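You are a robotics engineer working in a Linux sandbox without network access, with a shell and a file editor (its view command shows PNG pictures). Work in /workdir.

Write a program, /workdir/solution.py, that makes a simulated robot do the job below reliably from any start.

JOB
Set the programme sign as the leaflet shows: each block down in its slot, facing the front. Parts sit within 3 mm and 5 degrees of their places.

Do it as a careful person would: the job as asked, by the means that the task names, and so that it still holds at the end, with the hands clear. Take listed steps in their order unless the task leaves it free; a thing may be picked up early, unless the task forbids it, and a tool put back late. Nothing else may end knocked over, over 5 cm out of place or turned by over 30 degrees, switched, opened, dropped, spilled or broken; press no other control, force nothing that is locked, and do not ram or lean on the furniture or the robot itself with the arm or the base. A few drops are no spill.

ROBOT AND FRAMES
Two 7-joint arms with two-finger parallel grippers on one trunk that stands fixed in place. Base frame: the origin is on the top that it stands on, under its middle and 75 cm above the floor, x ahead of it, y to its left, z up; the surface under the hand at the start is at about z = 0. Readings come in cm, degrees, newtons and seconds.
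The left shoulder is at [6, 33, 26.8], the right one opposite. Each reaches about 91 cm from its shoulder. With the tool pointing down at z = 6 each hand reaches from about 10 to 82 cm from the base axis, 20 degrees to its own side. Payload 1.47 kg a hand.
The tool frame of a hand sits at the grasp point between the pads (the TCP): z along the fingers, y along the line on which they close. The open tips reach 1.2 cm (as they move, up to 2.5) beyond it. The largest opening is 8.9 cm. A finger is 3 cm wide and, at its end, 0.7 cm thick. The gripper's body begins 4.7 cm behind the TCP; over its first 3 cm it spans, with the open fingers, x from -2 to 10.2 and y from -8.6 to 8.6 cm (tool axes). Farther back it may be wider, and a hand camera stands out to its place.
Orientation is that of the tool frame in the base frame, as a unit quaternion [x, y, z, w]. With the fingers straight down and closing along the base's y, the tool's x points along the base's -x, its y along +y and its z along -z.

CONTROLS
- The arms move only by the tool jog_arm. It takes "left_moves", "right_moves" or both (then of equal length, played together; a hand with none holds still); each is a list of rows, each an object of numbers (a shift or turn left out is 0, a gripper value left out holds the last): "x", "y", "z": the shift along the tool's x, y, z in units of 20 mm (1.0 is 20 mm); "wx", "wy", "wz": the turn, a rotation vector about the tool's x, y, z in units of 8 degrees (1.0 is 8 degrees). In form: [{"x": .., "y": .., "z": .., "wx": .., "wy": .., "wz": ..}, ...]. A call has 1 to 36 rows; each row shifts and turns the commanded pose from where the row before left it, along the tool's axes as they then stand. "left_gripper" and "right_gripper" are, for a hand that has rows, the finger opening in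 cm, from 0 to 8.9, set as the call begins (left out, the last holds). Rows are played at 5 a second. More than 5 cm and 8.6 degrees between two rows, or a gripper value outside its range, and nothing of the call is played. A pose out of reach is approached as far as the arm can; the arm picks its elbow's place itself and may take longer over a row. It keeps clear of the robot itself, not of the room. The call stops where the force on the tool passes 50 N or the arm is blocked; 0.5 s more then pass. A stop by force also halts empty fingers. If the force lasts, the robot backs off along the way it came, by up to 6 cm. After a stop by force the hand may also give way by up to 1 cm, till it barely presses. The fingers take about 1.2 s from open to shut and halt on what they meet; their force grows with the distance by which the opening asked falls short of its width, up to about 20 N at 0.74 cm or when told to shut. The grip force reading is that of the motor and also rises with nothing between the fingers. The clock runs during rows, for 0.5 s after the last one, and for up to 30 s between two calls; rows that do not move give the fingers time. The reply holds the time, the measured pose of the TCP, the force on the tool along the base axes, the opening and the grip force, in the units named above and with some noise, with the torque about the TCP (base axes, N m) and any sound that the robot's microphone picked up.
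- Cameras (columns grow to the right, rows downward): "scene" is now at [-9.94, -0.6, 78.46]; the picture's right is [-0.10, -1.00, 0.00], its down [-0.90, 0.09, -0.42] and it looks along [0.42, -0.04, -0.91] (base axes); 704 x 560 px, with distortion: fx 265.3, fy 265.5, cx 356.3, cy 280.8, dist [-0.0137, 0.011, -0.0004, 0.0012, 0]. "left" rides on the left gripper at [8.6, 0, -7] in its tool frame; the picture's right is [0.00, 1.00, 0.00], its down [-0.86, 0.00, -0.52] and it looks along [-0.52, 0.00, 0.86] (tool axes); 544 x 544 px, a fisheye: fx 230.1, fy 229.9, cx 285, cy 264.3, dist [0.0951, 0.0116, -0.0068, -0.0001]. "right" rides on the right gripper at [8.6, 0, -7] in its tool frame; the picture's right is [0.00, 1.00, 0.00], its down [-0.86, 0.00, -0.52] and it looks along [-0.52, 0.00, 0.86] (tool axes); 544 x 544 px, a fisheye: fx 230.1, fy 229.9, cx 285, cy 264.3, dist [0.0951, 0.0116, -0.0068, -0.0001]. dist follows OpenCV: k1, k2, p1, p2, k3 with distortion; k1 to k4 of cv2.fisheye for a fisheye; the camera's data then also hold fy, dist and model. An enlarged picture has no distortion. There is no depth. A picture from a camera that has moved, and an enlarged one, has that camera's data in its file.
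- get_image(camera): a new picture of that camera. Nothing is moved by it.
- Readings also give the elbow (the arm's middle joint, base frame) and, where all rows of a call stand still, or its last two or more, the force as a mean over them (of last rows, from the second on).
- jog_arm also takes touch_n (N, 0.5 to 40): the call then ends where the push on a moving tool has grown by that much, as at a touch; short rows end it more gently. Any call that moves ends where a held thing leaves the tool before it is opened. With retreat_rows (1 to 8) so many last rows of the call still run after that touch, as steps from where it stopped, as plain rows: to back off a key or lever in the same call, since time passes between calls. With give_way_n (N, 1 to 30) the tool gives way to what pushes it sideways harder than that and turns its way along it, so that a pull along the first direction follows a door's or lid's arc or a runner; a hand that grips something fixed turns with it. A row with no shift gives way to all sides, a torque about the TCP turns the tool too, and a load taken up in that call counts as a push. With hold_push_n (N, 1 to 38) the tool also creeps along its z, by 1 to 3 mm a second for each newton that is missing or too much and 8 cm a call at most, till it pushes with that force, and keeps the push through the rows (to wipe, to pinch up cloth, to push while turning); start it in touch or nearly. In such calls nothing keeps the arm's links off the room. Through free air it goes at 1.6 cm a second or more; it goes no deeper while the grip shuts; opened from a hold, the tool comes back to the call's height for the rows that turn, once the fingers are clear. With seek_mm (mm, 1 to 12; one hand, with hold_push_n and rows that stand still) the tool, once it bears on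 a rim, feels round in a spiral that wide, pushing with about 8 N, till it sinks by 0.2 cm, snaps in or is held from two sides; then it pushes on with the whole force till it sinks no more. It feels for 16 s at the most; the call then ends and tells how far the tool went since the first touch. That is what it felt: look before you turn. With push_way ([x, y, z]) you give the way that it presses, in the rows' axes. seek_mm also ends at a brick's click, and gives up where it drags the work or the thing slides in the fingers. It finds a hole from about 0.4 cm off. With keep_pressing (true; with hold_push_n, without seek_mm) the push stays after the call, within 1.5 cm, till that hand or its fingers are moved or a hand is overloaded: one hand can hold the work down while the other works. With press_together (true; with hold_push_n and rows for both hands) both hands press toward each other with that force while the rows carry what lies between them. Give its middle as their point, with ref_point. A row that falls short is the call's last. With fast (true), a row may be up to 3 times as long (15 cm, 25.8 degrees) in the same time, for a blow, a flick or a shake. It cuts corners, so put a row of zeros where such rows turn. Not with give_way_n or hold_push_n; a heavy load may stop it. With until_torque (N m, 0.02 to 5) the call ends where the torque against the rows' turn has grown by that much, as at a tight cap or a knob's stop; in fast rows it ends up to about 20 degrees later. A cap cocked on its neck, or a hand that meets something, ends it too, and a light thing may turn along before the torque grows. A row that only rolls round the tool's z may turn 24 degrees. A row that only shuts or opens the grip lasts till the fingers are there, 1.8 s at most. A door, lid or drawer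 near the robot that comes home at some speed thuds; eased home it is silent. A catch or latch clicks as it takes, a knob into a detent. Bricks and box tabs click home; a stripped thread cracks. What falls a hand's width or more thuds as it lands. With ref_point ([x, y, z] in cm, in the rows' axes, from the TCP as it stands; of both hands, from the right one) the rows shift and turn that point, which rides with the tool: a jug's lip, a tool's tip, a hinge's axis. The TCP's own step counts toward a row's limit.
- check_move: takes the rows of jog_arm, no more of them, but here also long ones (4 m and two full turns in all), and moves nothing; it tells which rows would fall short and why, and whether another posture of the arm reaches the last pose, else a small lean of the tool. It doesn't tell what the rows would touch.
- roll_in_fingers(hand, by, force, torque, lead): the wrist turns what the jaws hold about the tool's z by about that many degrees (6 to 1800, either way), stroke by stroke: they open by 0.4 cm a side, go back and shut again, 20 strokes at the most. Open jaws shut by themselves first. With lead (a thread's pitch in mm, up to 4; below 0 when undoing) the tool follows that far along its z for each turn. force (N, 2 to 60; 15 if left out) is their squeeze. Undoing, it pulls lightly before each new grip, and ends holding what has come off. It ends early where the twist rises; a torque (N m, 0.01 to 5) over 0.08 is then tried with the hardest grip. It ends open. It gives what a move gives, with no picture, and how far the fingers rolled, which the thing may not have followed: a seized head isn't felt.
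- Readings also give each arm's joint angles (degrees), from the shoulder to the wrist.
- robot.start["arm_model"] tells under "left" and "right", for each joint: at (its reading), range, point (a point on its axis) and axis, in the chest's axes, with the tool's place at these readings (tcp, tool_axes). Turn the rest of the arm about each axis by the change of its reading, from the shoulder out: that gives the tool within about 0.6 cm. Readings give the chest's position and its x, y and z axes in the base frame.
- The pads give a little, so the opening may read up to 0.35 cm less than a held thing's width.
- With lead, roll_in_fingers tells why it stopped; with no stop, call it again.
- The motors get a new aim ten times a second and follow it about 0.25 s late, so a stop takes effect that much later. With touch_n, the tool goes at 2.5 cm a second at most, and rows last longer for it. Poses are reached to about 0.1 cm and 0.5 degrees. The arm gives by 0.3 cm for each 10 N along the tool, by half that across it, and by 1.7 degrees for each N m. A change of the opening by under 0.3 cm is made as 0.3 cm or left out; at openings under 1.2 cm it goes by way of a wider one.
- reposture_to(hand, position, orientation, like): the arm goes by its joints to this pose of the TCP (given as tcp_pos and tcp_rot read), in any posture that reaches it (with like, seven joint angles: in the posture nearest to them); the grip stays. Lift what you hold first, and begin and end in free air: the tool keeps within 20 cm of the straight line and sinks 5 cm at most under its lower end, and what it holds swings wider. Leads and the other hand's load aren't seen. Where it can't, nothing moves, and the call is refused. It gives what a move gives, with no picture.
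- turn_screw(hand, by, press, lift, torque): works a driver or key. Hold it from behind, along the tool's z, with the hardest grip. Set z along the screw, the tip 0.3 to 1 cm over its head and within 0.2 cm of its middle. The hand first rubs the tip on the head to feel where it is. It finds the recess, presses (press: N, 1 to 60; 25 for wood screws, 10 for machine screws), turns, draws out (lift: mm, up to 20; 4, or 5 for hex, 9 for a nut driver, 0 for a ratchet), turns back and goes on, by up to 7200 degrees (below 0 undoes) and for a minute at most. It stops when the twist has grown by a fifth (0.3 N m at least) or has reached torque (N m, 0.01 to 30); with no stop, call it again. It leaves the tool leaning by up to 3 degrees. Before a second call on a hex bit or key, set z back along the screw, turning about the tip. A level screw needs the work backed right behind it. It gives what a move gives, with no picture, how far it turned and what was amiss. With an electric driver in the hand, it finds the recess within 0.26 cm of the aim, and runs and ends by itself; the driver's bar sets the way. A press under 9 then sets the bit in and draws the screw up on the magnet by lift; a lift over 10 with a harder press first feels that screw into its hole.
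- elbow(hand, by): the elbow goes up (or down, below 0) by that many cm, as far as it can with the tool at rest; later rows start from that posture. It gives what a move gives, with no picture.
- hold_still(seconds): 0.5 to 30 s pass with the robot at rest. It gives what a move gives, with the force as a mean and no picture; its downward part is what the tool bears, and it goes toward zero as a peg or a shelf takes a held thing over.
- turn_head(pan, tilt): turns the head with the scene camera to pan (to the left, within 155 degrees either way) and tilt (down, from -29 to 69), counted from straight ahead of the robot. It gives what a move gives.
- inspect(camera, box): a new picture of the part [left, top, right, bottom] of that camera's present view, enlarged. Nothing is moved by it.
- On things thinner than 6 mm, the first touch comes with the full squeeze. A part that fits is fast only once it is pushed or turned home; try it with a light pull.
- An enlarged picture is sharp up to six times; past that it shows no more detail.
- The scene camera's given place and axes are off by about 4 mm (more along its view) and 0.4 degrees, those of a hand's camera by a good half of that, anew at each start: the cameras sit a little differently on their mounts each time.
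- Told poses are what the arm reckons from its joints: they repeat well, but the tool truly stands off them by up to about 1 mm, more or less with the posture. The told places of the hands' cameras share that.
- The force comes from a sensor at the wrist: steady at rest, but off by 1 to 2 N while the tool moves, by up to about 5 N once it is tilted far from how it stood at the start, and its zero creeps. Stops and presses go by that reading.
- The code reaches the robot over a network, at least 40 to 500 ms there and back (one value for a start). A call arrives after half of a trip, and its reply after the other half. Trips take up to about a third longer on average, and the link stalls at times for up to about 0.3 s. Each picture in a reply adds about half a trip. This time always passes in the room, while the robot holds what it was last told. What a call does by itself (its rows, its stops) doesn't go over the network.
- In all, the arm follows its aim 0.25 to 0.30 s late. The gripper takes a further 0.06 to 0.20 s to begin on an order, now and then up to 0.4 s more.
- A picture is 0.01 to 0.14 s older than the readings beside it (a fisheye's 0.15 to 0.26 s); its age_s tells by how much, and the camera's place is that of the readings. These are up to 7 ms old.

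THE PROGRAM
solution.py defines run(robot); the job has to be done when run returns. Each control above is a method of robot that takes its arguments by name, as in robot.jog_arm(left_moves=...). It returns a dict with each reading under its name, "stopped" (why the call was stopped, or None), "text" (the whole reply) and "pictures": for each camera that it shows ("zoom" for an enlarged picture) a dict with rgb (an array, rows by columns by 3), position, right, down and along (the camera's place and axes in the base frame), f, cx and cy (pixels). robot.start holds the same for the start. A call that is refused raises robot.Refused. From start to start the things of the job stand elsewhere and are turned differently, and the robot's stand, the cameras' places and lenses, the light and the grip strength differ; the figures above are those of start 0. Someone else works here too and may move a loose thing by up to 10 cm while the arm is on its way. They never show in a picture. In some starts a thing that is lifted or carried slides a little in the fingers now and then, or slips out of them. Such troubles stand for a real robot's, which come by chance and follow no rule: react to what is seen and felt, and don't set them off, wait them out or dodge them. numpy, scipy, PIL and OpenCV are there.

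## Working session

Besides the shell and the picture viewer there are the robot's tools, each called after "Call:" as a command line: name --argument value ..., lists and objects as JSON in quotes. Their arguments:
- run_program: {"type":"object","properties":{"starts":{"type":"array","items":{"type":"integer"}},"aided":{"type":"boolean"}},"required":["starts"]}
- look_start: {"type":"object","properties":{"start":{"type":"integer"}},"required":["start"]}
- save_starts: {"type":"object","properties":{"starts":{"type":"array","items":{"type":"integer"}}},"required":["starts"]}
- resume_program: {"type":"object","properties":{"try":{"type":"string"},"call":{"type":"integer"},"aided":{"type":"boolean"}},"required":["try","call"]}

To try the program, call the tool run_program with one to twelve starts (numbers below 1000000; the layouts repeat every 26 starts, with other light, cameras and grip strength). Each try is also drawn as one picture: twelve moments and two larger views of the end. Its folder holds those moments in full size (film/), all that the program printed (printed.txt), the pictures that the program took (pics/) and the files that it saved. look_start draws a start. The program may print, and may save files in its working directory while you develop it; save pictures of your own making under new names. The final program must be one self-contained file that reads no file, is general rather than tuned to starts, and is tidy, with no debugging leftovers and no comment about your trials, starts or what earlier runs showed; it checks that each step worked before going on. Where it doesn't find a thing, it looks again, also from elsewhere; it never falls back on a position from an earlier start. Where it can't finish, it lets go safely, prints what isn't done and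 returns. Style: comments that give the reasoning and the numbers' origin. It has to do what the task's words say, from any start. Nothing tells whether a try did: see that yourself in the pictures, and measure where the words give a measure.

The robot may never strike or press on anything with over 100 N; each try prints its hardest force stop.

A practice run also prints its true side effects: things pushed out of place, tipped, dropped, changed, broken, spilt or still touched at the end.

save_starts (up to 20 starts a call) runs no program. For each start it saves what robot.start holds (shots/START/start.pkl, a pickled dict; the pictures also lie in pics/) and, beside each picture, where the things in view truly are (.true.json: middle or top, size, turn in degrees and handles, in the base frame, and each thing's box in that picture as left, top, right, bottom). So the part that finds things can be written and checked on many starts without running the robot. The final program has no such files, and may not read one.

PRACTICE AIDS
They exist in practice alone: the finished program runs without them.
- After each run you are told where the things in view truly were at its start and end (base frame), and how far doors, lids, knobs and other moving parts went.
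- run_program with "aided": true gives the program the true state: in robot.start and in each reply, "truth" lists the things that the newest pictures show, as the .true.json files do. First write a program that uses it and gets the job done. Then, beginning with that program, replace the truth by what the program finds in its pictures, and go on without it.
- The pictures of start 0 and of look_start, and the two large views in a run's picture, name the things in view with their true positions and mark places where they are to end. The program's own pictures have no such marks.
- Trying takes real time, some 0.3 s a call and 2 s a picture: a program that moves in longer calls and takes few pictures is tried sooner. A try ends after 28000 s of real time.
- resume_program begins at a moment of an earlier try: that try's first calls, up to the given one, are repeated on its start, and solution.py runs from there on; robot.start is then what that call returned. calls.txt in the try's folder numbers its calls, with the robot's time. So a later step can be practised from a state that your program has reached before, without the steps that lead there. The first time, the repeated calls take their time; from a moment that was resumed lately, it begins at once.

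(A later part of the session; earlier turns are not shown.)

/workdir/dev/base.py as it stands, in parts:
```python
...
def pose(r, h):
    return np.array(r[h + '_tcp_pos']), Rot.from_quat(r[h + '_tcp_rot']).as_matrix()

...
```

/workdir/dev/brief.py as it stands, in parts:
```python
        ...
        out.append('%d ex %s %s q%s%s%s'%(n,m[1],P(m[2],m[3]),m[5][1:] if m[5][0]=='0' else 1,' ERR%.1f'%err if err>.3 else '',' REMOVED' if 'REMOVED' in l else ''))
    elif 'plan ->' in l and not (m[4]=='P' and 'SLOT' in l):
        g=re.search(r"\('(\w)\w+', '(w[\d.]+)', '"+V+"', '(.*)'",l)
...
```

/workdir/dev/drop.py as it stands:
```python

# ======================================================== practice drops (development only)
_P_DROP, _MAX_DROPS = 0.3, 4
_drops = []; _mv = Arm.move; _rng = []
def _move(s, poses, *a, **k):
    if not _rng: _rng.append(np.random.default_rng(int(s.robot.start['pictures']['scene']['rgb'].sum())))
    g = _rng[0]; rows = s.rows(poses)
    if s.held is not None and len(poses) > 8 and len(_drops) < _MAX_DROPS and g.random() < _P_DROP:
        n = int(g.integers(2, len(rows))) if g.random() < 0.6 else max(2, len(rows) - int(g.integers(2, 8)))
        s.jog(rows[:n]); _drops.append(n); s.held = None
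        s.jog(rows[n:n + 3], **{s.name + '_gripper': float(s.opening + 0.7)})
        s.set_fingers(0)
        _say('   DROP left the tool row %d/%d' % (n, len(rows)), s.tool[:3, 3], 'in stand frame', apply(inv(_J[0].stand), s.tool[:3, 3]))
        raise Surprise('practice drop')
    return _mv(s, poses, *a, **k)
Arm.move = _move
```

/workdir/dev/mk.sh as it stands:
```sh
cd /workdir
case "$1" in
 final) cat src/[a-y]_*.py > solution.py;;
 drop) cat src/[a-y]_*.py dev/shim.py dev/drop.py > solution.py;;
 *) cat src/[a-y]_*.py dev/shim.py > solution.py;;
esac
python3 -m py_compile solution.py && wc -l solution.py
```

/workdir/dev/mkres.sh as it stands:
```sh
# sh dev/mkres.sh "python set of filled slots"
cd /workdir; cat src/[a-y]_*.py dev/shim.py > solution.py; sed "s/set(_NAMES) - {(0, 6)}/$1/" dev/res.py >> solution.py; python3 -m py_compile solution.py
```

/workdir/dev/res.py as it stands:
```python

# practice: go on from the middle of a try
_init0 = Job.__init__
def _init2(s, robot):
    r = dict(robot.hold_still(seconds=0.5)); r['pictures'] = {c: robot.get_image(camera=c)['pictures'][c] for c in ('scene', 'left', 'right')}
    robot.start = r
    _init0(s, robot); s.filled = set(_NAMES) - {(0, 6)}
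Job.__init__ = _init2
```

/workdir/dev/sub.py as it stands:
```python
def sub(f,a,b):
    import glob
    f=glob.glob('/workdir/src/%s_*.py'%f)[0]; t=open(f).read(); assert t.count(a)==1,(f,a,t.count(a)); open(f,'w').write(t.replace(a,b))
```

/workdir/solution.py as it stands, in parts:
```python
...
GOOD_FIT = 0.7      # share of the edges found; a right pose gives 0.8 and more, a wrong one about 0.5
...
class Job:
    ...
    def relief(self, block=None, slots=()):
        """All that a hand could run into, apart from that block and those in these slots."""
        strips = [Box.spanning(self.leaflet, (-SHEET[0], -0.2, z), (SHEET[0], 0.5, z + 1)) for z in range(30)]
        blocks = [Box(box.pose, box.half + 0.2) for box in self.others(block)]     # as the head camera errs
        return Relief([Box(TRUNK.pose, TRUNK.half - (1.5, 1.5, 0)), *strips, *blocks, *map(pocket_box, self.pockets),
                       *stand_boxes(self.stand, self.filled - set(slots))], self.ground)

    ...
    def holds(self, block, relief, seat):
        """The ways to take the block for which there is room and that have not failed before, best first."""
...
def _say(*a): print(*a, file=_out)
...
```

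Call:
resume_program --try "031_start4023" --call 69 --aided true

```text
start 4023: the program ran to its end; ended at 368 s after 152 calls; force stops 0; side effects: none; picture: runs/032_start4023/film.png
truly, at the start (base frame, cm): stepped sign stand middle [29.1, -0.4, 3.4], turned -80.0 degrees; letter t block middle [22.0, 25.4, 3.2], turned -90.0 degrees; letter a block middle [22.0, -31.2, 3.2], turned -90.0 degrees; letter l block middle [29.5, 39.9, 3.2], turned -90.0 degrees; letter k block middle [22.0, 37.0, 3.2], turned -90.0 degrees; letter s block middle [37.0, 31.2, 3.2], turned -90.0 degrees; number nine block middle [29.5, -39.9, 3.2], turned -90.0 degrees; colon block middle [22.0, -37.0, 3.2], turned -90.0 degrees; number three block middle [29.5, -22.5, 3.2], turned -90.0 degrees; number zero block middle [37.0, -31.2, 3.2], turned -90.0 degrees; letter t block middle [37.0, 25.4, 3.2], turned -90.0 degrees; letter e block middle [29.5, 34.1, 3.2], turned -90.0 degrees; letter a block middle [22.0, -25.4, 3.2], turned -90.0 degrees; number one block middle [37.0, -25.4, 3.2], turned -90.0 degrees; number one block middle [37.0, -37.0, 3.2], turned -90.0 degrees; colon block middle [29.5, 22.5, 3.2], turned -90.0 degrees
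truly, at the end (base frame, cm): 
Not done: lower step, slot 2; lower step, slot 3; lower step, slot 6; lower step, slot 7; lower step, slot 8; lower step, slot 9; lower step, slot 10; upper step, slot 1; upper step, slot 2; upper step, slot 3; upper step, slot 4; upper step, slot 5; upper step, slot 7; upper step, slot 8; upper step, slot 9; upper step, slot 10
```

```bash
cd /workdir; cp runs/028.py solution.py; grep -v "   stand\|view_from" runs/032_start4023/out.txt | cut -c1-200 | sed -n 5,50p
```

```text
#56 t189 examine _@[25.59 25.43  1.5 ] [31.6 -0.  90.1]F q1.00
#67 t207 examine -> _@[25.73 25.39  1.48] [31.   0.1 90. ]F q0.98 | true letter t block [25.7, 25.4, 1.5] yaw -149.0 tilt 90
#71 t226 plan -> (0, 0) _@[25.73 25.39  1.48] [31.   0.1 90. ]F q0.98 ('left', 'w4.6', '[-2.17  2.15 -0.  ] [ 60.1   0.  -90. ]', '[  9.  -17.    1.3] [-11.3  90.    0. ]', 'tilt 60')
   #75 jog  TOUCH [23.98, 24.31, 3.9] [0.0, 0.8, 0.9] 6.19 {}
#75 t234 feel -> err [ 0.31 -0.01 -0.03]
#77 t237 pick -> _@[25.74 25.35  1.48] [30.8  0.  90. ]F q0.98 w4.59 | true letter t block [25.7, 25.7, 1.5] yaw -151.0 tilt 90
   #81 jog  TOUCH [9.4, -14.88, 3.46] [0.1, 0.3, 0.2] 4.59 {}
#81 t247 feel -> err [-0.62 -0.02 -0.97]
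#83 t250 set_down -> [  9.  -17.    1.3] [-11.3  90.    0. ]
#88 t262 plan -> (0, 0) _@[  9.  -17.    1.3] [-11.3  90.    0. ]F q0.98 ('right', 'w1.2', '[-1.82  0.    1.7 ] [ -0. -60.   0.]', '[  9.5 -12.5   2.3] [-158.1    0.     0. ]', 'tilt 30')
#92 t269 feel -> err [ 0.05 -0.01 -0.02]
#94 t272 pick -> _@[  8.87 -17.02   1.29] [10.2 90.  21.5]F q0.98 w1.20 | true letter t block [8.9, -17.1, 1.3] yaw -89.0 tilt 90
   #98 ELBOW [29.59, -42.8, 42.09] [11.22, -11.8, 12.14]
   #100 jog  TOUCH [11.15, -11.76, 3.86] [0.8, 0.3, 1.6] 1.2 {}
#100 t288 feel -> err [ 0.69  0.07 -0.4 ]
#102 t291 set_down -> [  9.5 -12.5   2.3] [-158.1    0.     0. ]
#102 t291 examine _@[  9.5 -12.5   2.3] [-158.1    0.     0. ]F q0.98
#120 t318 examine -> ?@[  9.44 -12.5    2.33] [-163.3    0.4    0.4]F q0.72 | true letter t block [9.5, -12.4, 2.3] yaw 22.0 tilt 180
#126 t331 plan -> (0, 0) T@[36.87 25.44  3.2 ] [-89.4   0.1  -0.1]P q1.00 ('left', 'w1.2', '[-0.  -0.   2.2] [180.    0.1   0. ]', 'SLOT', 'tilt 0')
#130 t337 feel -> err [ 0.03  0.06 -0.03]
#132 t341 pick -> T@[37.31 24.9   3.2 ] [-88.2   0.1  -0.1]P q1.00 w1.20 | true letter t block [37.3, 24.9, 3.2] yaw -89.0 tilt 0
#136 t346 find_held d [0. 0. 0.] [ 0. -0. -0.]  est [23.41  3.19 10.24]
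#139 t351 feel -> err [ 0.01  0.02 -0.1 ]
   #141 jog  TOUCH [23.92, 12.49, 6.11] [0.2, 0.7, 0.8] 1.2 {}
#141 t354 feel -> err [ 0.01  0.04 -0.18]
#145 t359 check_seated -> [ 0.13  0.07 -0.18] [0.4 1.1 0.1] q1.00
#152 t364 survey -> [29.09 -0.41  0.  ] [-79.5   0.    0. ] filled 1 spots 1370: 0 S L ? : ? K E : A A 3 0 ? 9 T@[  9.47 -12.72   2.3 ] [ 20.9   0.  180. ]F q0.51 1 1 0
calls 152 real 119 truth [('stepped sign stand', [29.1, -0.4, 3.4], -80.0, 0)]
```

```bash
cd /workdir/dev; python3 - <<'E'
from sub import sub
sub('e','''                if block.quality > GOOD_FIT and (block.marked or abs(block.pose[2, 1]) > 0.9):
                    break
''','''                spare, face_down = block.marked and block.pocketed, abs(block.pose[2, 1]) > 0.9 and not block.marked
                if block.quality > GOOD_FIT and (block.slots or spare or face_down):
                    break
''')
E
cd ..; sh dev/mkres.sh "set()"; cat >> solution.py <<'E'
_os = Job.open_slots; _br = Job.bring; _n = [0]
Job.open_slots = lambda s: [] if _n[0] > 4 else _os(s)
def _bring(s, b, sl):
    _n[0] += 1; _say('   holds now', len(list(s.holds(b, s.relief(b), s.stand)))); return False
Job.bring = _bring
E
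cp solution.py runs/033.py
```

```text
(no output)
```

Call:
resume_program --try "031_start4023" --call 69 --aided true

```text
start 4023: the program ran to its end; ended at 427 s after 192 calls; force stops 0; side effects: none; picture: runs/033_start4023/film.png
truly, at the start (base frame, cm): stepped sign stand middle [29.1, -0.4, 3.4], turned -80.0 degrees; letter t block middle [22.0, 25.4, 3.2], turned -90.0 degrees; letter a block middle [22.0, -31.2, 3.2], turned -90.0 degrees; letter l block middle [29.5, 39.9, 3.2], turned -90.0 degrees; letter k block middle [22.0, 37.0, 3.2], turned -90.0 degrees; letter s block middle [37.0, 31.2, 3.2], turned -90.0 degrees; number nine block middle [29.5, -39.9, 3.2], turned -90.0 degrees; colon block middle [22.0, -37.0, 3.2], turned -90.0 degrees; number three block middle [29.5, -22.5, 3.2], turned -90.0 degrees; number zero block middle [37.0, -31.2, 3.2], turned -90.0 degrees; letter t block middle [37.0, 25.4, 3.2], turned -90.0 degrees; letter e block middle [29.5, 34.1, 3.2], turned -90.0 degrees; letter a block middle [22.0, -25.4, 3.2], turned -90.0 degrees; number one block middle [37.0, -25.4, 3.2], turned -90.0 degrees; number one block middle [37.0, -37.0, 3.2], turned -90.0 degrees; colon block middle [29.5, 22.5, 3.2], turned -90.0 degrees
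truly, at the end (base frame, cm): stepped sign stand middle [29.1, -0.4, 3.4], turned -80.0 degrees; letter t block middle [24.8, 25.3, 1.5], turned -173.0 degrees; letter a block middle [22.0, -31.2, 3.2], turned -90.0 degrees; letter l block middle [29.5, 39.9, 3.2], turned -90.0 degrees; letter k block middle [22.0, 37.0, 3.2], turned -90.0 degrees; letter s block middle [37.0, 31.2, 3.2], turned -90.0 degrees; number nine block middle [29.5, -39.9, 3.2], turned -90.0 degrees; colon block middle [22.0, -37.0, 3.2], turned -90.0 degrees; number three block middle [29.5, -22.5, 3.2], turned -90.0 degrees; number zero block middle [37.0, -31.2, 3.2], turned -90.0 degrees; letter t block middle [37.0, 25.4, 3.2], turned -90.0 degrees; letter e block middle [29.5, 34.1, 3.2], turned -90.0 degrees; letter a block middle [22.0, -25.4, 3.2], turned -90.0 degrees; number one block middle [37.0, -25.4, 3.2], turned -90.0 degrees; number one block middle [37.0, -37.0, 3.2], turned -90.0 degrees; colon block middle [29.5, 22.5, 3.2], turned -90.0 degrees
Not done: lower step, slot 1; lower step, slot 2; lower step, slot 3; lower step, slot 6; lower step, slot 7; lower step, slot 8; lower step, slot 9; lower step, slot 10; upper step, slot 1; upper step, slot 2; upper step, slot 3; upper step, slot 4; upper step, slot 5; upper step, slot 7; upper step, slot 8; upper step, slot 9; upper step, slot 10
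```

```bash
cd /workdir; cp runs/028.py solution.py; grep -v "   stand\|view_from" runs/033_start4023/out.txt | cut -c1-200 | sed -n 5,50p
```

```text
#56 t190 examine _@[25.57 25.44  1.5 ] [31.7 -0.  90.1]F q1.00
#67 t208 examine -> _@[25.72 25.37  1.49] [31.   0.1 90. ]F q1.00 | true letter t block [25.7, 25.4, 1.5] yaw -149.0 tilt 90
   holds now 4
#74 t224 feel -> err [-0.03 -0.05  0.06]
#75 t226 feel -> err [-0.02  0.08  0.02]
#76 t228 shove -> True _@[25.1  27.29  1.49] [31.   0.1 90. ]F q1.00
#76 t228 examine _@[25.1  27.29  1.49] [31.   0.1 90. ]F q1.00
#89 t247 examine -> _@[25.43 26.95  1.52] [24.6  0.4 90.4]F q1.00 | true letter t block [25.4, 27.0, 1.5] yaw -156.0 tilt 90
   holds now 2
#97 t266 feel -> err [0.02 0.03 0.  ]
   #98 jog  TOUCH [25.62, 29.39, 3.79] [0.4, 0.0, -0.1] 0.0 {}
#98 t267 feel -> err [-0.04 -0.85  0.  ]
#99 t269 shove -> True _@[25.28 25.81  1.52] [24.6  0.4 90.4]F q1.00
#99 t269 examine _@[25.28 25.81  1.52] [24.6  0.4 90.4]F q1.00
#118 t299 examine -> _@[25.21 25.68  1.49] [ 19.9  -0.6 -88.7]F q0.97 | true letter t block [25.2, 25.7, 1.5] yaw -160.0 tilt 90
   holds now 10
#126 t319 feel -> err [ 0.06  0.01 -0.05]
   #127 jog  TOUCH [25.49, 27.41, 3.8] [0.0, -0.7, 1.3] 0.0 {}
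#127 t321 feel -> err [-0.03 -0.14 -0.07]
#128 t323 shove -> True _@[24.86 23.86  1.49] [ 19.9  -0.6 -88.7]F q0.97
#128 t323 examine _@[24.86 23.86  1.49] [ 19.9  -0.6 -88.7]F q0.97
#141 t341 examine -> _@[24.76 24.05  1.47] [-173.3    0.3   90.3]F q0.92 | true letter t block [24.8, 24.1, 1.5] yaw -174.0 tilt 90
   holds now 216
   #149 jog  TOUCH [25.16, 20.82, 3.79] [0.6, 0.2, 0.2] 0.0 {}
#149 t360 feel -> err [-0.02 -0.01 -0.03]
   #150 jog  TOUCH [25.0, 22.05, 3.79] [0.6, 0.4, 0.3] 0.0 {}
#150 t362 feel -> err [-0.01 -0.76 -0.03]
#151 t363 shove -> True _@[24.62 25.28  1.47] [-173.3    0.3   90.3]F q0.92
#151 t363 examine _@[24.62 25.28  1.47] [-173.3    0.3   90.3]F q0.92
#164 t383 examine -> _@[24.75 25.23  1.47] [ 7.  -0.4 89.3]F q0.83 | true letter t block [24.8, 25.3, 1.5] yaw -173.0 tilt 90
   holds now 70
   #172 jog  TOUCH [22.52, 24.88, 4.37] [0.3, 0.2, 0.7] 0.0 {}
#172 t398 feel -> err [-0.08 -0.   -0.64]
#173 t400 shove -> True _@[24.76 25.15  1.47] [ 7.  -0.4 89.3]F q0.83
#173 t400 examine _@[24.76 25.15  1.47] [ 7.  -0.4 89.3]F q0.83
#186 t418 examine -> _@[24.74 25.21  1.48] [ 7.  -0.4 89.3]F q0.83 | true letter t block [24.8, 25.3, 1.5] yaw -173.0 tilt 90
#192 t425 survey -> [29.09 -0.41  0.  ] [-79.6   0.    0. ] filled 0 spots 1593: : 0 S T ? K L E ? _@[24.59 25.28  1.5 ] [ 7.7 -0.  90. ]F q0.79 : 1 A 1 0 A 3 0 ? 9
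calls 192 real 131 truth [('stepped sign stand', [29.1, -0.4, 3.4], -80.0, 0)]
```

```bash
cd /workdir; sh dev/mkres.sh "set(_NAMES) - {(1, 0)}"; cp solution.py runs/034.py; sed -n '908,912p' runs/031_start4015/calls.txt;  sed -n '1130,1134p' runs/031_start4028/calls.txt
```

```text
908 1636.8 s inspect
909 1637.6 s inspect
910 1638.2 s inspect
911 1642.2 s reposture_to
912 1642.6 s check_move
1130 2066.0 s jog_arm
1131 2066.2 s inspect
1132 2068.8 s jog_arm
1133 2072.7 s reposture_to
1134 2072.9 s get_image
```

Call:
resume_program --try "031_start4015" --call 915 --aided true

```text
start 4015: the program ran to its end; ended at 2480 s after 413 calls; force stops 0; side effects: none; picture: runs/034_start4015/film.png
truly, at the start (base frame, cm): stepped sign stand middle [28.4, 5.7, 3.4], turned -91.0 degrees; letter t block middle [22.0, 30.4, 3.2], turned -90.0 degrees; letter a block middle [20.5, -24.9, 3.2], turned -93.0 degrees; letter l block middle [29.5, 44.9, 3.2], turned -90.0 degrees; letter k block middle [22.0, 42.0, 3.2], turned -90.0 degrees; letter s block middle [37.0, 36.2, 3.2], turned -90.0 degrees; number nine block middle [27.5, -34.0, 3.2], turned -93.0 degrees; colon block middle [20.2, -30.7, 3.2], turned -93.0 degrees; number three block middle [28.4, -16.6, 3.2], turned -93.0 degrees; number zero block middle [35.4, -25.7, 3.2], turned -93.0 degrees; letter t block middle [37.0, 30.4, 3.2], turned -90.0 degrees; letter e block middle [29.5, 39.1, 3.2], turned -90.0 degrees; letter a block middle [20.8, -19.1, 3.2], turned -93.0 degrees; number one block middle [35.8, -19.9, 3.2], turned -93.0 degrees; number one block middle [35.1, -31.5, 3.2], turned -93.0 degrees; colon block middle [29.5, 27.5, 3.2], turned -90.0 degrees
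truly, at the end (base frame, cm): stepped sign stand middle [28.5, 5.7, 3.4], turned -91.0 degrees; letter t block middle [26.0, 19.5, 3.9], turned -92.0 degrees; letter a block middle [32.0, 16.3, 7.9], turned -91.0 degrees; letter l block middle [31.9, 13.3, 7.9], turned -91.0 degrees; letter k block middle [31.8, 10.2, 7.9], turned -92.0 degrees; letter s block middle [31.7, 7.1, 7.9], turned -91.0 degrees; number nine block middle [31.6, 1.0, 7.9], turned -92.0 degrees; colon block middle [25.5, -1.9, 3.9], turned -91.0 degrees; number three block middle [31.5, -5.0, 7.9], turned -91.0 degrees; number zero block middle [25.5, -4.9, 3.9], turned -91.0 degrees; letter t block middle [32.0, 19.3, 7.9], turned -92.0 degrees; letter e block middle [26.0, 16.4, 3.9], turned -91.0 degrees; letter a block middle [25.8, 13.3, 3.9], turned -91.0 degrees; number one block middle [25.7, 4.3, 3.9], turned -92.0 degrees; number one block middle [25.6, 1.2, 3.9], turned -91.0 degrees; colon block middle [31.5, -2.0, 7.9], turned -92.0 degrees
Looking again: the fingers did not get down to the block
Looking again: the fingers did not get down to the block
Looking again: the fingers did not close on the block
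Looking again: the fingers did not get down to the block
Looking again: the fingers did not get down to the block
The sign is set.
```

```bash
cd /workdir; sh dev/mkres.sh "set(_NAMES) - {(0, 6)}"; cp solution.py runs/035.py
```

```text
(no output)
```

Call:
resume_program --try "031_start4028" --call 1137 --aided true

```text
start 4028: the program ran to its end; ended at 2524 s after 276 calls; force stops 0; side effects: none; picture: runs/035_start4028/film.png
truly, at the start (base frame, cm): stepped sign stand middle [24.4, -5.3, 3.4], turned -92.0 degrees; letter t block middle [16.6, 19.7, 3.2], turned -91.0 degrees; letter a block middle [17.3, -36.0, 3.2], turned -87.0 degrees; letter l block middle [24.3, 34.1, 3.2], turned -91.0 degrees; letter k block middle [16.7, 31.3, 3.2], turned -91.0 degrees; letter s block middle [31.7, 25.3, 3.2], turned -91.0 degrees; number nine block middle [25.3, -44.3, 3.2], turned -87.0 degrees; colon block middle [17.6, -41.8, 3.2], turned -87.0 degrees; number three block middle [26.3, -27.1, 3.2], turned 89.0 degrees; number zero block middle [32.3, -35.3, 3.2], turned -87.0 degrees; letter t block middle [31.6, 19.5, 3.2], turned -91.0 degrees; letter e block middle [24.2, 28.3, 3.2], turned -91.0 degrees; letter a block middle [17.1, -30.2, 3.2], turned -87.0 degrees; number one block middle [32.1, -29.5, 3.2], turned -87.0 degrees; number one block middle [32.6, -41.1, 3.2], turned -87.0 degrees; colon block middle [24.0, 16.7, 3.2], turned -91.0 degrees
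truly, at the end (base frame, cm): stepped sign stand middle [24.4, -5.3, 3.4], turned -92.0 degrees; letter t block middle [22.0, 8.5, 3.9], turned -92.0 degrees; letter a block middle [27.9, 5.3, 7.9], turned -92.0 degrees; letter l block middle [27.8, 2.2, 7.9], turned -91.0 degrees; letter k block middle [27.7, -0.8, 7.9], turned -91.0 degrees; letter s block middle [27.6, -3.9, 7.9], turned -91.0 degrees; number nine block middle [27.5, -10.0, 7.9], turned -91.0 degrees; colon block middle [21.4, -12.9, 3.9], turned -91.0 degrees; number three block middle [27.3, -16.1, 7.9], turned -92.0 degrees; number zero block middle [21.3, -15.9, 3.9], turned -92.0 degrees; letter t block middle [27.9, 8.4, 7.9], turned -91.0 degrees; letter e block middle [21.9, 5.5, 3.9], turned -92.0 degrees; letter a block middle [21.8, 2.4, 3.9], turned -92.0 degrees; number one block middle [21.5, -9.8, 3.9], turned -91.0 degrees; number one block middle [21.5, -6.7, 3.9], turned -92.0 degrees; colon block middle [27.4, -13.0, 7.9], turned -91.0 degrees
Looking again: the block slipped out of the fingers
The sign is set.
```

```bash
cd /workdir; cp runs/028.py solution.py; sed -i "s/elif 'plan ->' in l/elif 'shove ->' in l: out.append('%d shove %s'%(n,'True' in l))\n    elif 'plan ->' in l/" dev/brief.py; python3 dev/brief.py 034_start4015;  python3 dev/brief.py 035_start4028
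```

```text
66 ex T FU(39.2,19.1,0.6)-158 q.70 | 78 ex A FU(33.5,41.0,1.5)-97 q1 | 78 NOPLAN T | 86 shove True | 99 ex T FU(39.5,21.0,0.6)-158 q.92 | 103 T lw2.6>FU(11.0,-13.0,0.6)17 | 120 A lw2.6>up(16.5,5.0,2.3)-12 | 124 !the fingers did not get down to the b | 142 ex A FU(33.5,41.0,1.5)-97 q1 | 155 ex T FU(11.1,-12.9,0.6)16 q.98 | 159 A rw2.6>up(14.5,13.0,2.3)9 | 164 !the fingers did not get down to the b | 181 ex A FU(33.5,41.0,1.5)-97 q1 | 195 ex T FU(11.1,-12.9,0.6)16 q.98 | 199 T rw2.6>up(13.5,16.5,2.3)-98 | 203 !the fingers did not close on the bloc | 223 ex A FU(33.5,41.0,1.5)-97 q1 | 237 ex T FU(10.2,-3.1,0.6)17 q.85 | 241 T rw2.6>FU(14.5,15.5,0.6)-55 | 258 T rw2.6>up(11.0,-13.0,2.3)-179 | 275 T lw1.2>SLOT | 300 A lw2.6>FU(11.0,-13.0,0.6)50 | 304 !the fingers did not get down to the b | 322 ex A FU(33.5,41.0,1.5)-97 q1 | 326 A lw2.6>FU(16.0,12.5,0.6)-99 | 330 !the fingers did not get down to the b | 348 ex A FU(33.5,41.0,1.5)-97 q1 | 352 A lw4.6>FU(17.0,14.0,0.6)-101 | 369 A lw2.6>up(10.5,14.5,2.3)-109 | 387 A rw1.2>SLOT
94 ex _ up(30.4,-20.7,2.3)97 q.87 | 150 ex ? up(24.1,22.4,3.2)88 q1 | 167 ex ? up(24.7,-32.8,3.2)91 q1 | 186 ex ? up(16.5,25.4,3.2)88 q.98 | 191 _ rw2.6>up(11.5,-13.0,2.3)124 | 216 ex 1 up(11.4,-13.0,2.3)-56 q.93 | 221 1 lw1.2>SLOT | 
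229 SLIP | 246 ex 1 up(12.8,-12.5,2.3)3 q.82 | 250 1 rw1.2>SLOT
```

```bash
cd /workdir; sh dev/mk.sh drop; cp solution.py runs/036.py
```

```text
1699 solution.py
```

Call:
run_program --starts '[4108,4109,4111,4112,4114,4115,4116,4118]' --aided true

```text
start 4108: the program ran to its end; ended at 978 s after 667 calls; force stops 0; side effects: none; picture: runs/036_start4108/film.png
truly, at the start (base frame, cm): stepped sign stand middle [25.0, -6.1, 3.4], turned 142.0 degrees; letter t block middle [23.0, 17.8, 3.2], turned -81.0 degrees; letter a block middle [23.2, -35.9, 3.2], turned -90.0 degrees; letter l block middle [28.1, 33.3, 3.2], turned -81.0 degrees; letter k block middle [21.2, 29.2, 3.2], turned -81.0 degrees; letter s block middle [36.9, 25.8, 3.2], turned -81.0 degrees; number nine block middle [30.7, -44.6, 3.2], turned -90.0 degrees; colon block middle [23.2, -41.7, 3.2], turned -90.0 degrees; number three block middle [30.8, -27.2, 3.2], turned -90.0 degrees; number zero block middle [38.2, -36.0, 3.2], turned -90.0 degrees; letter t block middle [37.8, 20.1, 3.2], turned -81.0 degrees; letter e block middle [29.0, 27.5, 3.2], turned -81.0 degrees; letter a block middle [23.3, -30.1, 3.2], turned -90.0 degrees; number one block middle [38.3, -30.2, 3.2], turned -90.0 degrees; number one block middle [38.2, -41.8, 3.2], turned -90.0 degrees; colon block middle [30.9, 16.1, 3.2], turned -81.0 degrees
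truly, at the end (base frame, cm): stepped sign stand middle [25.0, -6.2, 3.4], turned 142.0 degrees; letter t block middle [33.8, -17.2, 7.9], turned 142.0 degrees; letter a block middle [31.4, -15.3, 7.9], turned 141.0 degrees; letter l block middle [29.0, -13.4, 7.9], turned 141.0 degrees; letter k block middle [26.7, -11.5, 7.9], turned 141.0 degrees; letter s block middle [24.3, -9.7, 7.9], turned 142.0 degrees; number nine block middle [19.5, -5.8, 7.9], turned 142.0 degrees; colon block middle [17.1, -3.9, 7.9], turned 142.0 degrees; number three block middle [14.7, -2.1, 7.9], turned 141.0 degrees; number zero block middle [12.3, -0.2, 7.9], turned 142.0 degrees; letter t block middle [37.5, -12.5, 3.9], turned 142.0 degrees; letter e block middle [35.1, -10.6, 3.9], turned 142.0 degrees; letter a block middle [32.8, -8.7, 3.9], turned 142.0 degrees; number one block middle [25.6, -3.1, 3.9], turned 142.0 degrees; number one block middle [23.1, -1.2, 3.9], turned 142.0 degrees; colon block middle [20.8, 0.8, 3.9], turned 142.0 degrees
Looking again: practice drop
Looking again: practice drop
Looking again: practice drop
Looking again: practice drop
The sign is set.

start 4109: the program ran to its end; ended at 1002 s after 726 calls; force stops 0; side effects: none; picture: runs/036_start4109/film.png
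truly, at the start (base frame, cm): stepped sign stand middle [23.5, 0.6, 3.4], turned -99.0 degrees; letter t block middle [20.9, 25.1, 3.2], turned -90.0 degrees; letter a block middle [20.2, -30.2, 3.2], turned -88.0 degrees; letter l block middle [28.3, 39.6, 3.2], turned -90.0 degrees; letter k block middle [20.9, 36.7, 3.2], turned -90.0 degrees; letter s block middle [35.9, 31.0, 3.2], turned -90.0 degrees; number nine block middle [28.0, -38.7, 3.2], turned -88.0 degrees; colon block middle [20.4, -36.0, 3.2], turned -88.0 degrees; number three block middle [27.4, -21.3, 3.2], turned -88.0 degrees; number zero block middle [35.2, -29.7, 3.2], turned -88.0 degrees; letter t block middle [35.9, 25.2, 3.2], turned -90.0 degrees; letter e block middle [28.4, 33.8, 3.2], turned -90.0 degrees; letter a block middle [20.0, -24.4, 3.2], turned -88.0 degrees; number one block middle [35.0, -23.9, 3.2], turned -88.0 degrees; number one block middle [35.4, -35.5, 3.2], turned -88.0 degrees; colon block middle [28.4, 22.2, 3.2], turned -90.0 degrees
truly, at the end (base frame, cm): stepped sign stand middle [23.5, 0.6, 3.4], turned -100.0 degrees; letter t block middle [23.0, 14.7, 3.9], turned -100.0 degrees; letter a block middle [28.5, 10.6, 7.9], turned -100.0 degrees; letter l block middle [28.0, 7.7, 7.9], turned -100.0 degrees; letter k block middle [27.4, 4.7, 7.9], turned -100.0 degrees; letter s block middle [27.0, 1.6, 7.9], turned -100.0 degrees; number nine block middle [26.0, -4.4, 7.9], turned -99.0 degrees; colon block middle [19.5, -6.4, 3.9], turned -99.0 degrees; number three block middle [25.0, -10.5, 7.9], turned -99.0 degrees; number zero block middle [18.5, -12.4, 3.9], turned -99.0 degrees; letter t block middle [29.0, 13.6, 7.9], turned -100.0 degrees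; letter e block middle [22.6, 11.6, 3.9], turned -100.0 degrees; letter a block middle [22.1, 8.6, 3.9], turned -100.0 degrees; number one block middle [20.5, -0.4, 3.9], turned -99.0 degrees; number one block middle [20.0, -3.4, 3.9], turned -99.0 degrees; colon block middle [25.4, -7.4, 7.9], turned -100.0 degrees
Looking again: practice drop
Looking again: practice drop
Looking again: practice drop
Looking again: practice drop
The sign is set.

start 4111: the program ran to its end; ended at 1676 s after 974 calls; force stops 0; side effects: none; picture: runs/036_start4111/film.png
truly, at the start (base frame, cm): stepped sign stand middle [29.4, -9.9, 3.4], turned -84.0 degrees; letter t block middle [23.3, 14.6, 3.2], turned -90.0 degrees; letter a block middle [20.5, -41.1, 3.2], turned -90.0 degrees; letter l block middle [30.8, 29.1, 3.2], turned -90.0 degrees; letter k block middle [23.3, 26.2, 3.2], turned -90.0 degrees; letter s block middle [38.3, 20.4, 3.2], turned -90.0 degrees; number nine block middle [28.0, -49.8, 3.2], turned -90.0 degrees; colon block middle [20.5, -46.9, 3.2], turned -90.0 degrees; number three block middle [28.0, -32.4, 3.2], turned -90.0 degrees; number zero block middle [35.5, -41.1, 3.2], turned -90.0 degrees; letter t block middle [38.3, 14.6, 3.2], turned -90.0 degrees; letter e block middle [30.8, 23.3, 3.2], turned -90.0 degrees; letter a block middle [20.5, -35.3, 3.2], turned -90.0 degrees; number one block middle [35.5, -35.3, 3.2], turned -90.0 degrees; number one block middle [35.5, -46.9, 3.2], turned -90.0 degrees; colon block middle [30.8, 11.7, 3.2], turned -90.0 degrees
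truly, at the end (base frame, cm): stepped sign stand middle [29.3, -9.9, 3.4], turned -84.0 degrees; letter t block middle [25.0, 3.5, 3.9], turned -84.0 degrees; letter a block middle [31.4, 1.1, 7.9], turned -84.0 degrees; letter l block middle [31.7, -2.0, 7.9], turned -84.0 degrees; letter k block middle [32.0, -5.0, 7.9], turned -84.0 degrees; letter s block middle [32.3, -8.0, 7.9], turned -84.0 degrees; number nine block middle [33.0, -14.0, 7.9], turned -84.0 degrees; colon block middle [33.4, -17.1, 7.9], turned -84.0 degrees; number three block middle [33.7, -20.2, 7.9], turned -84.0 degrees; number zero block middle [27.7, -20.8, 3.9], turned -84.0 degrees; letter t block middle [31.0, 4.1, 7.9], turned -85.0 degrees; letter e block middle [25.4, 0.4, 3.9], turned -84.0 degrees; letter a block middle [25.7, -2.6, 3.9], turned -84.0 degrees; number one block middle [27.1, -14.8, 3.9], turned -83.0 degrees; number one block middle [26.7, -11.7, 3.9], turned -83.0 degrees; colon block middle [27.4, -17.8, 3.9], turned -83.0 degrees
Looking again: practice drop
Looking again: practice drop
Looking again: practice drop
Looking again: the fingers did not get down to the block
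Looking again: practice drop
Looking again: the fingers did not get down to the block
The sign is set.

start 4112: the program ran to its end; ended at 1396 s after 842 calls; force stops 0; side effects: none; picture: runs/036_start4112/film.png
truly, at the start (base frame, cm): stepped sign stand middle [24.6, -4.7, 3.4], turned -76.0 degrees; letter t block middle [21.8, 20.7, 3.2], turned -90.0 degrees; letter a block middle [22.0, -36.2, 3.2], turned -90.0 degrees; letter l block middle [29.3, 35.2, 3.2], turned -90.0 degrees; letter k block middle [21.8, 32.3, 3.2], turned -90.0 degrees; letter s block middle [36.8, 26.4, 3.2], turned -90.0 degrees; number nine block middle [27.6, -45.5, 3.2], turned -91.0 degrees; colon block middle [22.0, -42.0, 3.2], turned -90.0 degrees; number three block middle [29.5, -27.5, 3.2], turned -90.0 degrees; number zero block middle [37.0, -36.2, 3.2], turned -90.0 degrees; letter t block middle [36.8, 20.6, 3.2], turned -90.0 degrees; letter e block middle [29.3, 29.4, 3.2], turned -90.0 degrees; letter a block middle [22.0, -30.4, 3.2], turned -90.0 degrees; number one block middle [37.0, -30.4, 3.2], turned -90.0 degrees; number one block middle [37.0, -42.0, 3.2], turned -90.0 degrees; colon block middle [29.3, 17.8, 3.2], turned -90.0 degrees
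truly, at the end (base frame, cm): stepped sign stand middle [24.6, -4.7, 3.4], turned -76.0 degrees; letter t block middle [18.5, 7.9, 3.9], turned -76.0 degrees; letter a block middle [25.1, 6.5, 7.9], turned -76.0 degrees; letter l block middle [25.8, 3.5, 7.9], turned -76.0 degrees; letter k block middle [26.6, 0.6, 7.9], turned -76.0 degrees; letter s block middle [27.4, -2.5, 7.9], turned -75.0 degrees; number nine block middle [28.9, -8.3, 7.9], turned -76.0 degrees; colon block middle [23.8, -12.7, 3.9], turned -75.0 degrees; number three block middle [30.3, -14.2, 7.9], turned -76.0 degrees; number zero block middle [25.3, -18.7, 3.9], turned -76.0 degrees; letter t block middle [24.3, 9.4, 7.9], turned -76.0 degrees; letter e block middle [19.2, 4.9, 3.9], turned -76.0 degrees; letter a block middle [20.0, 2.0, 3.9], turned -76.0 degrees; number one block middle [22.3, -6.9, 3.9], turned -76.0 degrees; number one block middle [23.1, -9.8, 3.9], turned -76.0 degrees; colon block middle [29.6, -11.3, 7.9], turned -76.0 degrees
Looking again: practice drop
Looking again: practice drop
Looking again: practice drop
Looking again: there is no place to set the block down
Looking again: practice drop
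The sign is set.

start 4114: the program ran to its end; ended at 968 s after 675 calls; force stops 0; side effects: none; picture: runs/036_start4114/film.png
truly, at the start (base frame, cm): stepped sign stand middle [24.2, -0.3, 3.4], turned 58.0 degrees; letter t block middle [20.0, 23.9, 3.2], turned -90.0 degrees; letter a block middle [19.3, -31.0, 3.2], turned -90.0 degrees; letter l block middle [27.4, 38.5, 3.2], turned -90.0 degrees; letter k block middle [19.9, 35.5, 3.2], turned -90.0 degrees; letter s block middle [35.0, 29.8, 3.2], turned -90.0 degrees; number nine block middle [26.8, -39.6, 3.2], turned -90.0 degrees; colon block middle [19.3, -36.8, 3.2], turned -90.0 degrees; number three block middle [26.7, -22.2, 3.2], turned -90.0 degrees; number zero block middle [34.3, -30.9, 3.2], turned -90.0 degrees; letter t block middle [35.0, 24.0, 3.2], turned -90.0 degrees; letter e block middle [27.4, 32.7, 3.2], turned -90.0 degrees; letter a block middle [19.2, -25.2, 3.2], turned -90.0 degrees; number one block middle [34.2, -25.1, 3.2], turned -90.0 degrees; number one block middle [34.3, -36.7, 3.2], turned -90.0 degrees; colon block middle [27.5, 21.1, 3.2], turned -90.0 degrees
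truly, at the end (base frame, cm): stepped sign stand middle [24.2, -0.4, 3.4], turned 58.0 degrees; letter t block middle [19.3, -13.5, 3.9], turned 58.0 degrees; letter a block middle [15.7, -7.8, 7.9], turned 58.0 degrees; letter l block middle [17.4, -5.1, 7.9], turned 58.0 degrees; letter k block middle [19.0, -2.6, 7.9], turned 57.0 degrees; letter s block middle [20.6, 0.0, 7.9], turned 58.0 degrees; number nine block middle [23.9, 5.2, 7.9], turned 57.0 degrees; colon block middle [25.5, 7.8, 7.9], turned 58.0 degrees; number three block middle [27.1, 10.4, 7.9], turned 58.0 degrees; number zero block middle [33.9, 9.7, 3.9], turned 58.0 degrees; letter t block middle [14.2, -10.3, 7.9], turned 58.0 degrees; letter e block middle [20.9, -10.9, 3.9], turned 58.0 degrees; letter a block middle [22.4, -8.3, 3.9], turned 58.0 degrees; number one block middle [27.4, -0.6, 3.9], turned 58.0 degrees; number one block middle [29.0, 1.9, 3.9], turned 58.0 degrees; colon block middle [30.5, 4.6, 3.9], turned 58.0 degrees
Looking again: practice drop
Looking again: practice drop
Looking again: practice drop
Looking again: practice drop
The sign is set.

start 4115: the program ran to its end; ended at 1424 s after 961 calls; force stops 0; side effects: none; picture: runs/036_start4115/film.png
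truly, at the start (base frame, cm): stepped sign stand middle [20.9, 9.4, 3.4], turned -90.0 degrees; letter t block middle [17.8, 34.0, 3.2], turned -89.0 degrees; letter a block middle [16.0, -20.6, 3.2], turned -90.0 degrees; letter l block middle [25.1, 48.6, 3.2], turned -89.0 degrees; letter k block middle [17.7, 45.6, 3.2], turned -89.0 degrees; letter s block middle [32.7, 39.9, 3.2], turned -89.0 degrees; number nine block middle [23.5, -29.2, 3.2], turned -90.0 degrees; colon block middle [16.0, -26.4, 3.2], turned -90.0 degrees; number three block middle [23.4, -11.8, 3.2], turned -90.0 degrees; number zero block middle [31.0, -20.5, 3.2], turned -90.0 degrees; letter t block middle [32.8, 34.1, 3.2], turned -89.0 degrees; letter e block middle [25.2, 42.8, 3.2], turned -89.0 degrees; letter a block middle [16.0, -14.8, 3.2], turned -90.0 degrees; number one block middle [31.0, -14.7, 3.2], turned -90.0 degrees; number one block middle [31.0, -26.3, 3.2], turned -90.0 degrees; colon block middle [25.3, 31.2, 3.2], turned -89.0 degrees
truly, at the end (base frame, cm): stepped sign stand middle [20.9, 9.4, 3.4], turned -90.0 degrees; letter t block middle [17.9, 23.1, 3.9], turned -90.0 degrees; letter a block middle [24.0, 20.1, 7.9], turned -89.0 degrees; letter l block middle [24.0, 17.0, 7.9], turned -89.0 degrees; letter k block middle [24.1, 14.0, 7.9], turned -90.0 degrees; letter s block middle [24.0, 11.0, 7.9], turned -89.0 degrees; number nine block middle [24.1, 4.8, 7.9], turned -90.0 degrees; colon block middle [18.2, 1.8, 3.9], turned -89.0 degrees; number three block middle [23.4, -11.8, 3.2], turned -90.0 degrees; number zero block middle [18.2, -4.4, 3.9], turned -90.0 degrees; letter t block middle [24.0, 23.1, 7.9], turned -89.0 degrees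; letter e block middle [18.0, 20.1, 3.9], turned -89.0 degrees; letter a block middle [18.0, 17.0, 3.9], turned -89.0 degrees; number one block middle [18.1, 7.9, 3.9], turned -90.0 degrees; number one block middle [18.1, 4.8, 3.9], turned -89.0 degrees; colon block middle [24.2, 1.8, 7.9], turned -89.0 degrees
Looking again: the block slipped out of the fingers
Looking again: practice drop
Looking again: practice drop
Looking again: practice drop
Looking again: practice drop
Not done: upper step, slot 9

start 4116: the program ran to its end; ended at 1372 s after 848 calls; force stops 0; side effects: none; picture: runs/036_start4116/film.png
truly, at the start (base frame, cm): stepped sign stand middle [26.1, 2.8, 3.4], turned -39.0 degrees; letter t block middle [22.0, 25.4, 3.2], turned -90.0 degrees; letter a block middle [19.2, -29.0, 3.2], turned -95.0 degrees; letter l block middle [29.5, 39.9, 3.2], turned -90.0 degrees; letter k block middle [22.0, 37.0, 3.2], turned -90.0 degrees; letter s block middle [37.0, 31.2, 3.2], turned -90.0 degrees; number nine block middle [25.9, -38.4, 3.2], turned -95.0 degrees; colon block middle [18.7, -34.8, 3.2], turned -95.0 degrees; number three block middle [27.5, -21.0, 3.2], turned -95.0 degrees; number zero block middle [34.2, -30.4, 3.2], turned -95.0 degrees; letter t block middle [37.0, 25.4, 3.2], turned -90.0 degrees; letter e block middle [29.5, 34.1, 3.2], turned -90.0 degrees; letter a block middle [19.7, -23.2, 3.2], turned -95.0 degrees; number one block middle [34.7, -24.6, 3.2], turned -95.0 degrees; number one block middle [33.6, -36.2, 3.2], turned -95.0 degrees; colon block middle [29.5, 22.5, 3.2], turned -90.0 degrees
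truly, at the end (base frame, cm): stepped sign stand middle [26.1, 2.8, 3.4], turned -39.0 degrees; letter t block middle [13.7, 9.3, 3.9], turned -38.0 degrees; letter a block middle [19.9, 12.0, 7.9], turned -39.0 degrees; letter l block middle [22.2, 10.1, 7.9], turned -39.0 degrees; letter k block middle [24.5, 8.2, 7.9], turned -39.0 degrees; letter s block middle [26.9, 6.2, 7.9], turned -39.0 degrees; number nine block middle [31.6, 2.4, 7.9], turned -39.0 degrees; colon block middle [34.0, 0.4, 7.9], turned -39.0 degrees; number three block middle [36.4, -1.5, 7.9], turned -39.0 degrees; number zero block middle [32.5, -6.1, 3.9], turned -39.0 degrees; letter t block middle [17.5, 14.0, 7.9], turned -39.0 degrees; letter e block middle [16.1, 7.4, 3.9], turned -39.0 degrees; letter a block middle [18.4, 5.5, 3.9], turned -39.0 degrees; number one block middle [25.4, -0.3, 3.9], turned -40.0 degrees; number one block middle [27.9, -2.2, 3.9], turned -39.0 degrees; colon block middle [30.2, -4.2, 3.9], turned -39.0 degrees
Looking again: practice drop
Looking again: practice drop
Looking again: a block is not where it was
Looking again: practice drop
Looking again: practice drop
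The sign is set.

start 4118: the program ran to its end; ended at 2205 s after 1134 calls; force stops 1, the hardest at 50 N; side effects: none; picture: runs/036_start4118/film.png
truly, at the start (base frame, cm): stepped sign stand middle [24.7, -4.7, 3.4], turned -122.0 degrees; letter t block middle [22.0, 20.4, 3.2], turned -90.0 degrees; letter a block middle [20.4, -35.3, 3.2], turned -89.0 degrees; letter l block middle [29.5, 34.9, 3.2], turned -90.0 degrees; letter k block middle [22.0, 32.0, 3.2], turned -90.0 degrees; letter s block middle [37.0, 26.2, 3.2], turned -90.0 degrees; number nine block middle [28.0, -43.8, 3.2], turned -89.0 degrees; colon block middle [20.5, -41.1, 3.2], turned -89.0 degrees; number three block middle [27.7, -26.4, 3.2], turned -89.0 degrees; number zero block middle [35.3, -35.0, 3.2], turned -89.0 degrees; letter t block middle [37.0, 20.4, 3.2], turned -90.0 degrees; letter e block middle [29.5, 29.1, 3.2], turned -90.0 degrees; letter a block middle [20.2, -29.5, 3.2], turned -89.0 degrees; number one block middle [35.2, -29.2, 3.2], turned -89.0 degrees; number one block middle [35.5, -40.8, 3.2], turned -89.0 degrees; colon block middle [29.5, 17.5, 3.2], turned -90.0 degrees
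truly, at the end (base frame, cm): stepped sign stand middle [18.9, 0.3, 3.4], turned -147.0 degrees; letter t block middle [32.2, 5.0, 7.9], turned -147.0 degrees; letter a block middle [23.8, 6.8, 3.9], turned -147.0 degrees; letter l block middle [27.1, 1.7, 7.9], turned -147.0 degrees; letter k block middle [24.5, 0.1, 7.9], turned -147.0 degrees; letter s block middle [22.0, -1.6, 7.9], turned -147.0 degrees; number nine block middle [16.9, -4.9, 7.9], turned -147.0 degrees; colon block middle [14.3, -6.5, 7.9], turned -147.0 degrees; number three block middle [11.8, -8.2, 7.9], turned -147.0 degrees; number zero block middle [5.9, -4.9, 3.9], turned -146.0 degrees; letter t block middle [28.9, 10.1, 3.9], turned -147.0 degrees; letter e block middle [26.4, 8.4, 3.9], turned -147.0 degrees; letter a block middle [29.6, 3.4, 7.9], turned -147.0 degrees; number one block middle [16.2, 1.8, 3.9], turned -147.0 degrees; number one block middle [13.5, 0.1, 3.9], turned -147.0 degrees; colon block middle [11.0, -1.6, 3.9], turned -147.0 degrees
Looking again: practice drop
Looking again: practice drop
Looking again: practice drop
Looking again: practice drop
Looking again: the right hand did not get through (stopped in row 23 (right hand): the force on the tool passed its limit at 50 N (the readings are from after the stop); the commanded pose is now the measured one)
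Looking again: the left hand did not get through (it fell short)
The sign is set.
```

```bash
cd /workdir; ls; ls runs | tail -20; wc -l src/*; cat dev/mk.sh
```

```text
__pycache__
dev
pics
runs
shots
solution.py
src
src_bak1
src_bak2
src_bak3
start0
031_start4018
031_start4023
031_start4028
032.py
032_start4023
033.py
033_start4023
034.py
034_start4015
035.py
035_start4028
036.py
036_start4108
036_start4109
036_start4111
036_start4112
036_start4114
036_start4115
036_start4116
036_start4118
  208 src/a_geometry.py
  215 src/b_vision.py
  252 src/c_things.py
  260 src/d_arm.py
  667 src/e_job.py
 1602 total
cd /workdir
case "$1" in
 final) cat src/[a-y]_*.py > solution.py;;
 drop) cat src/[a-y]_*.py dev/shim.py dev/drop.py > solution.py;;
 *) cat src/[a-y]_*.py dev/shim.py > solution.py;;
esac
python3 -m py_compile solution.py && wc -l solution.py
```

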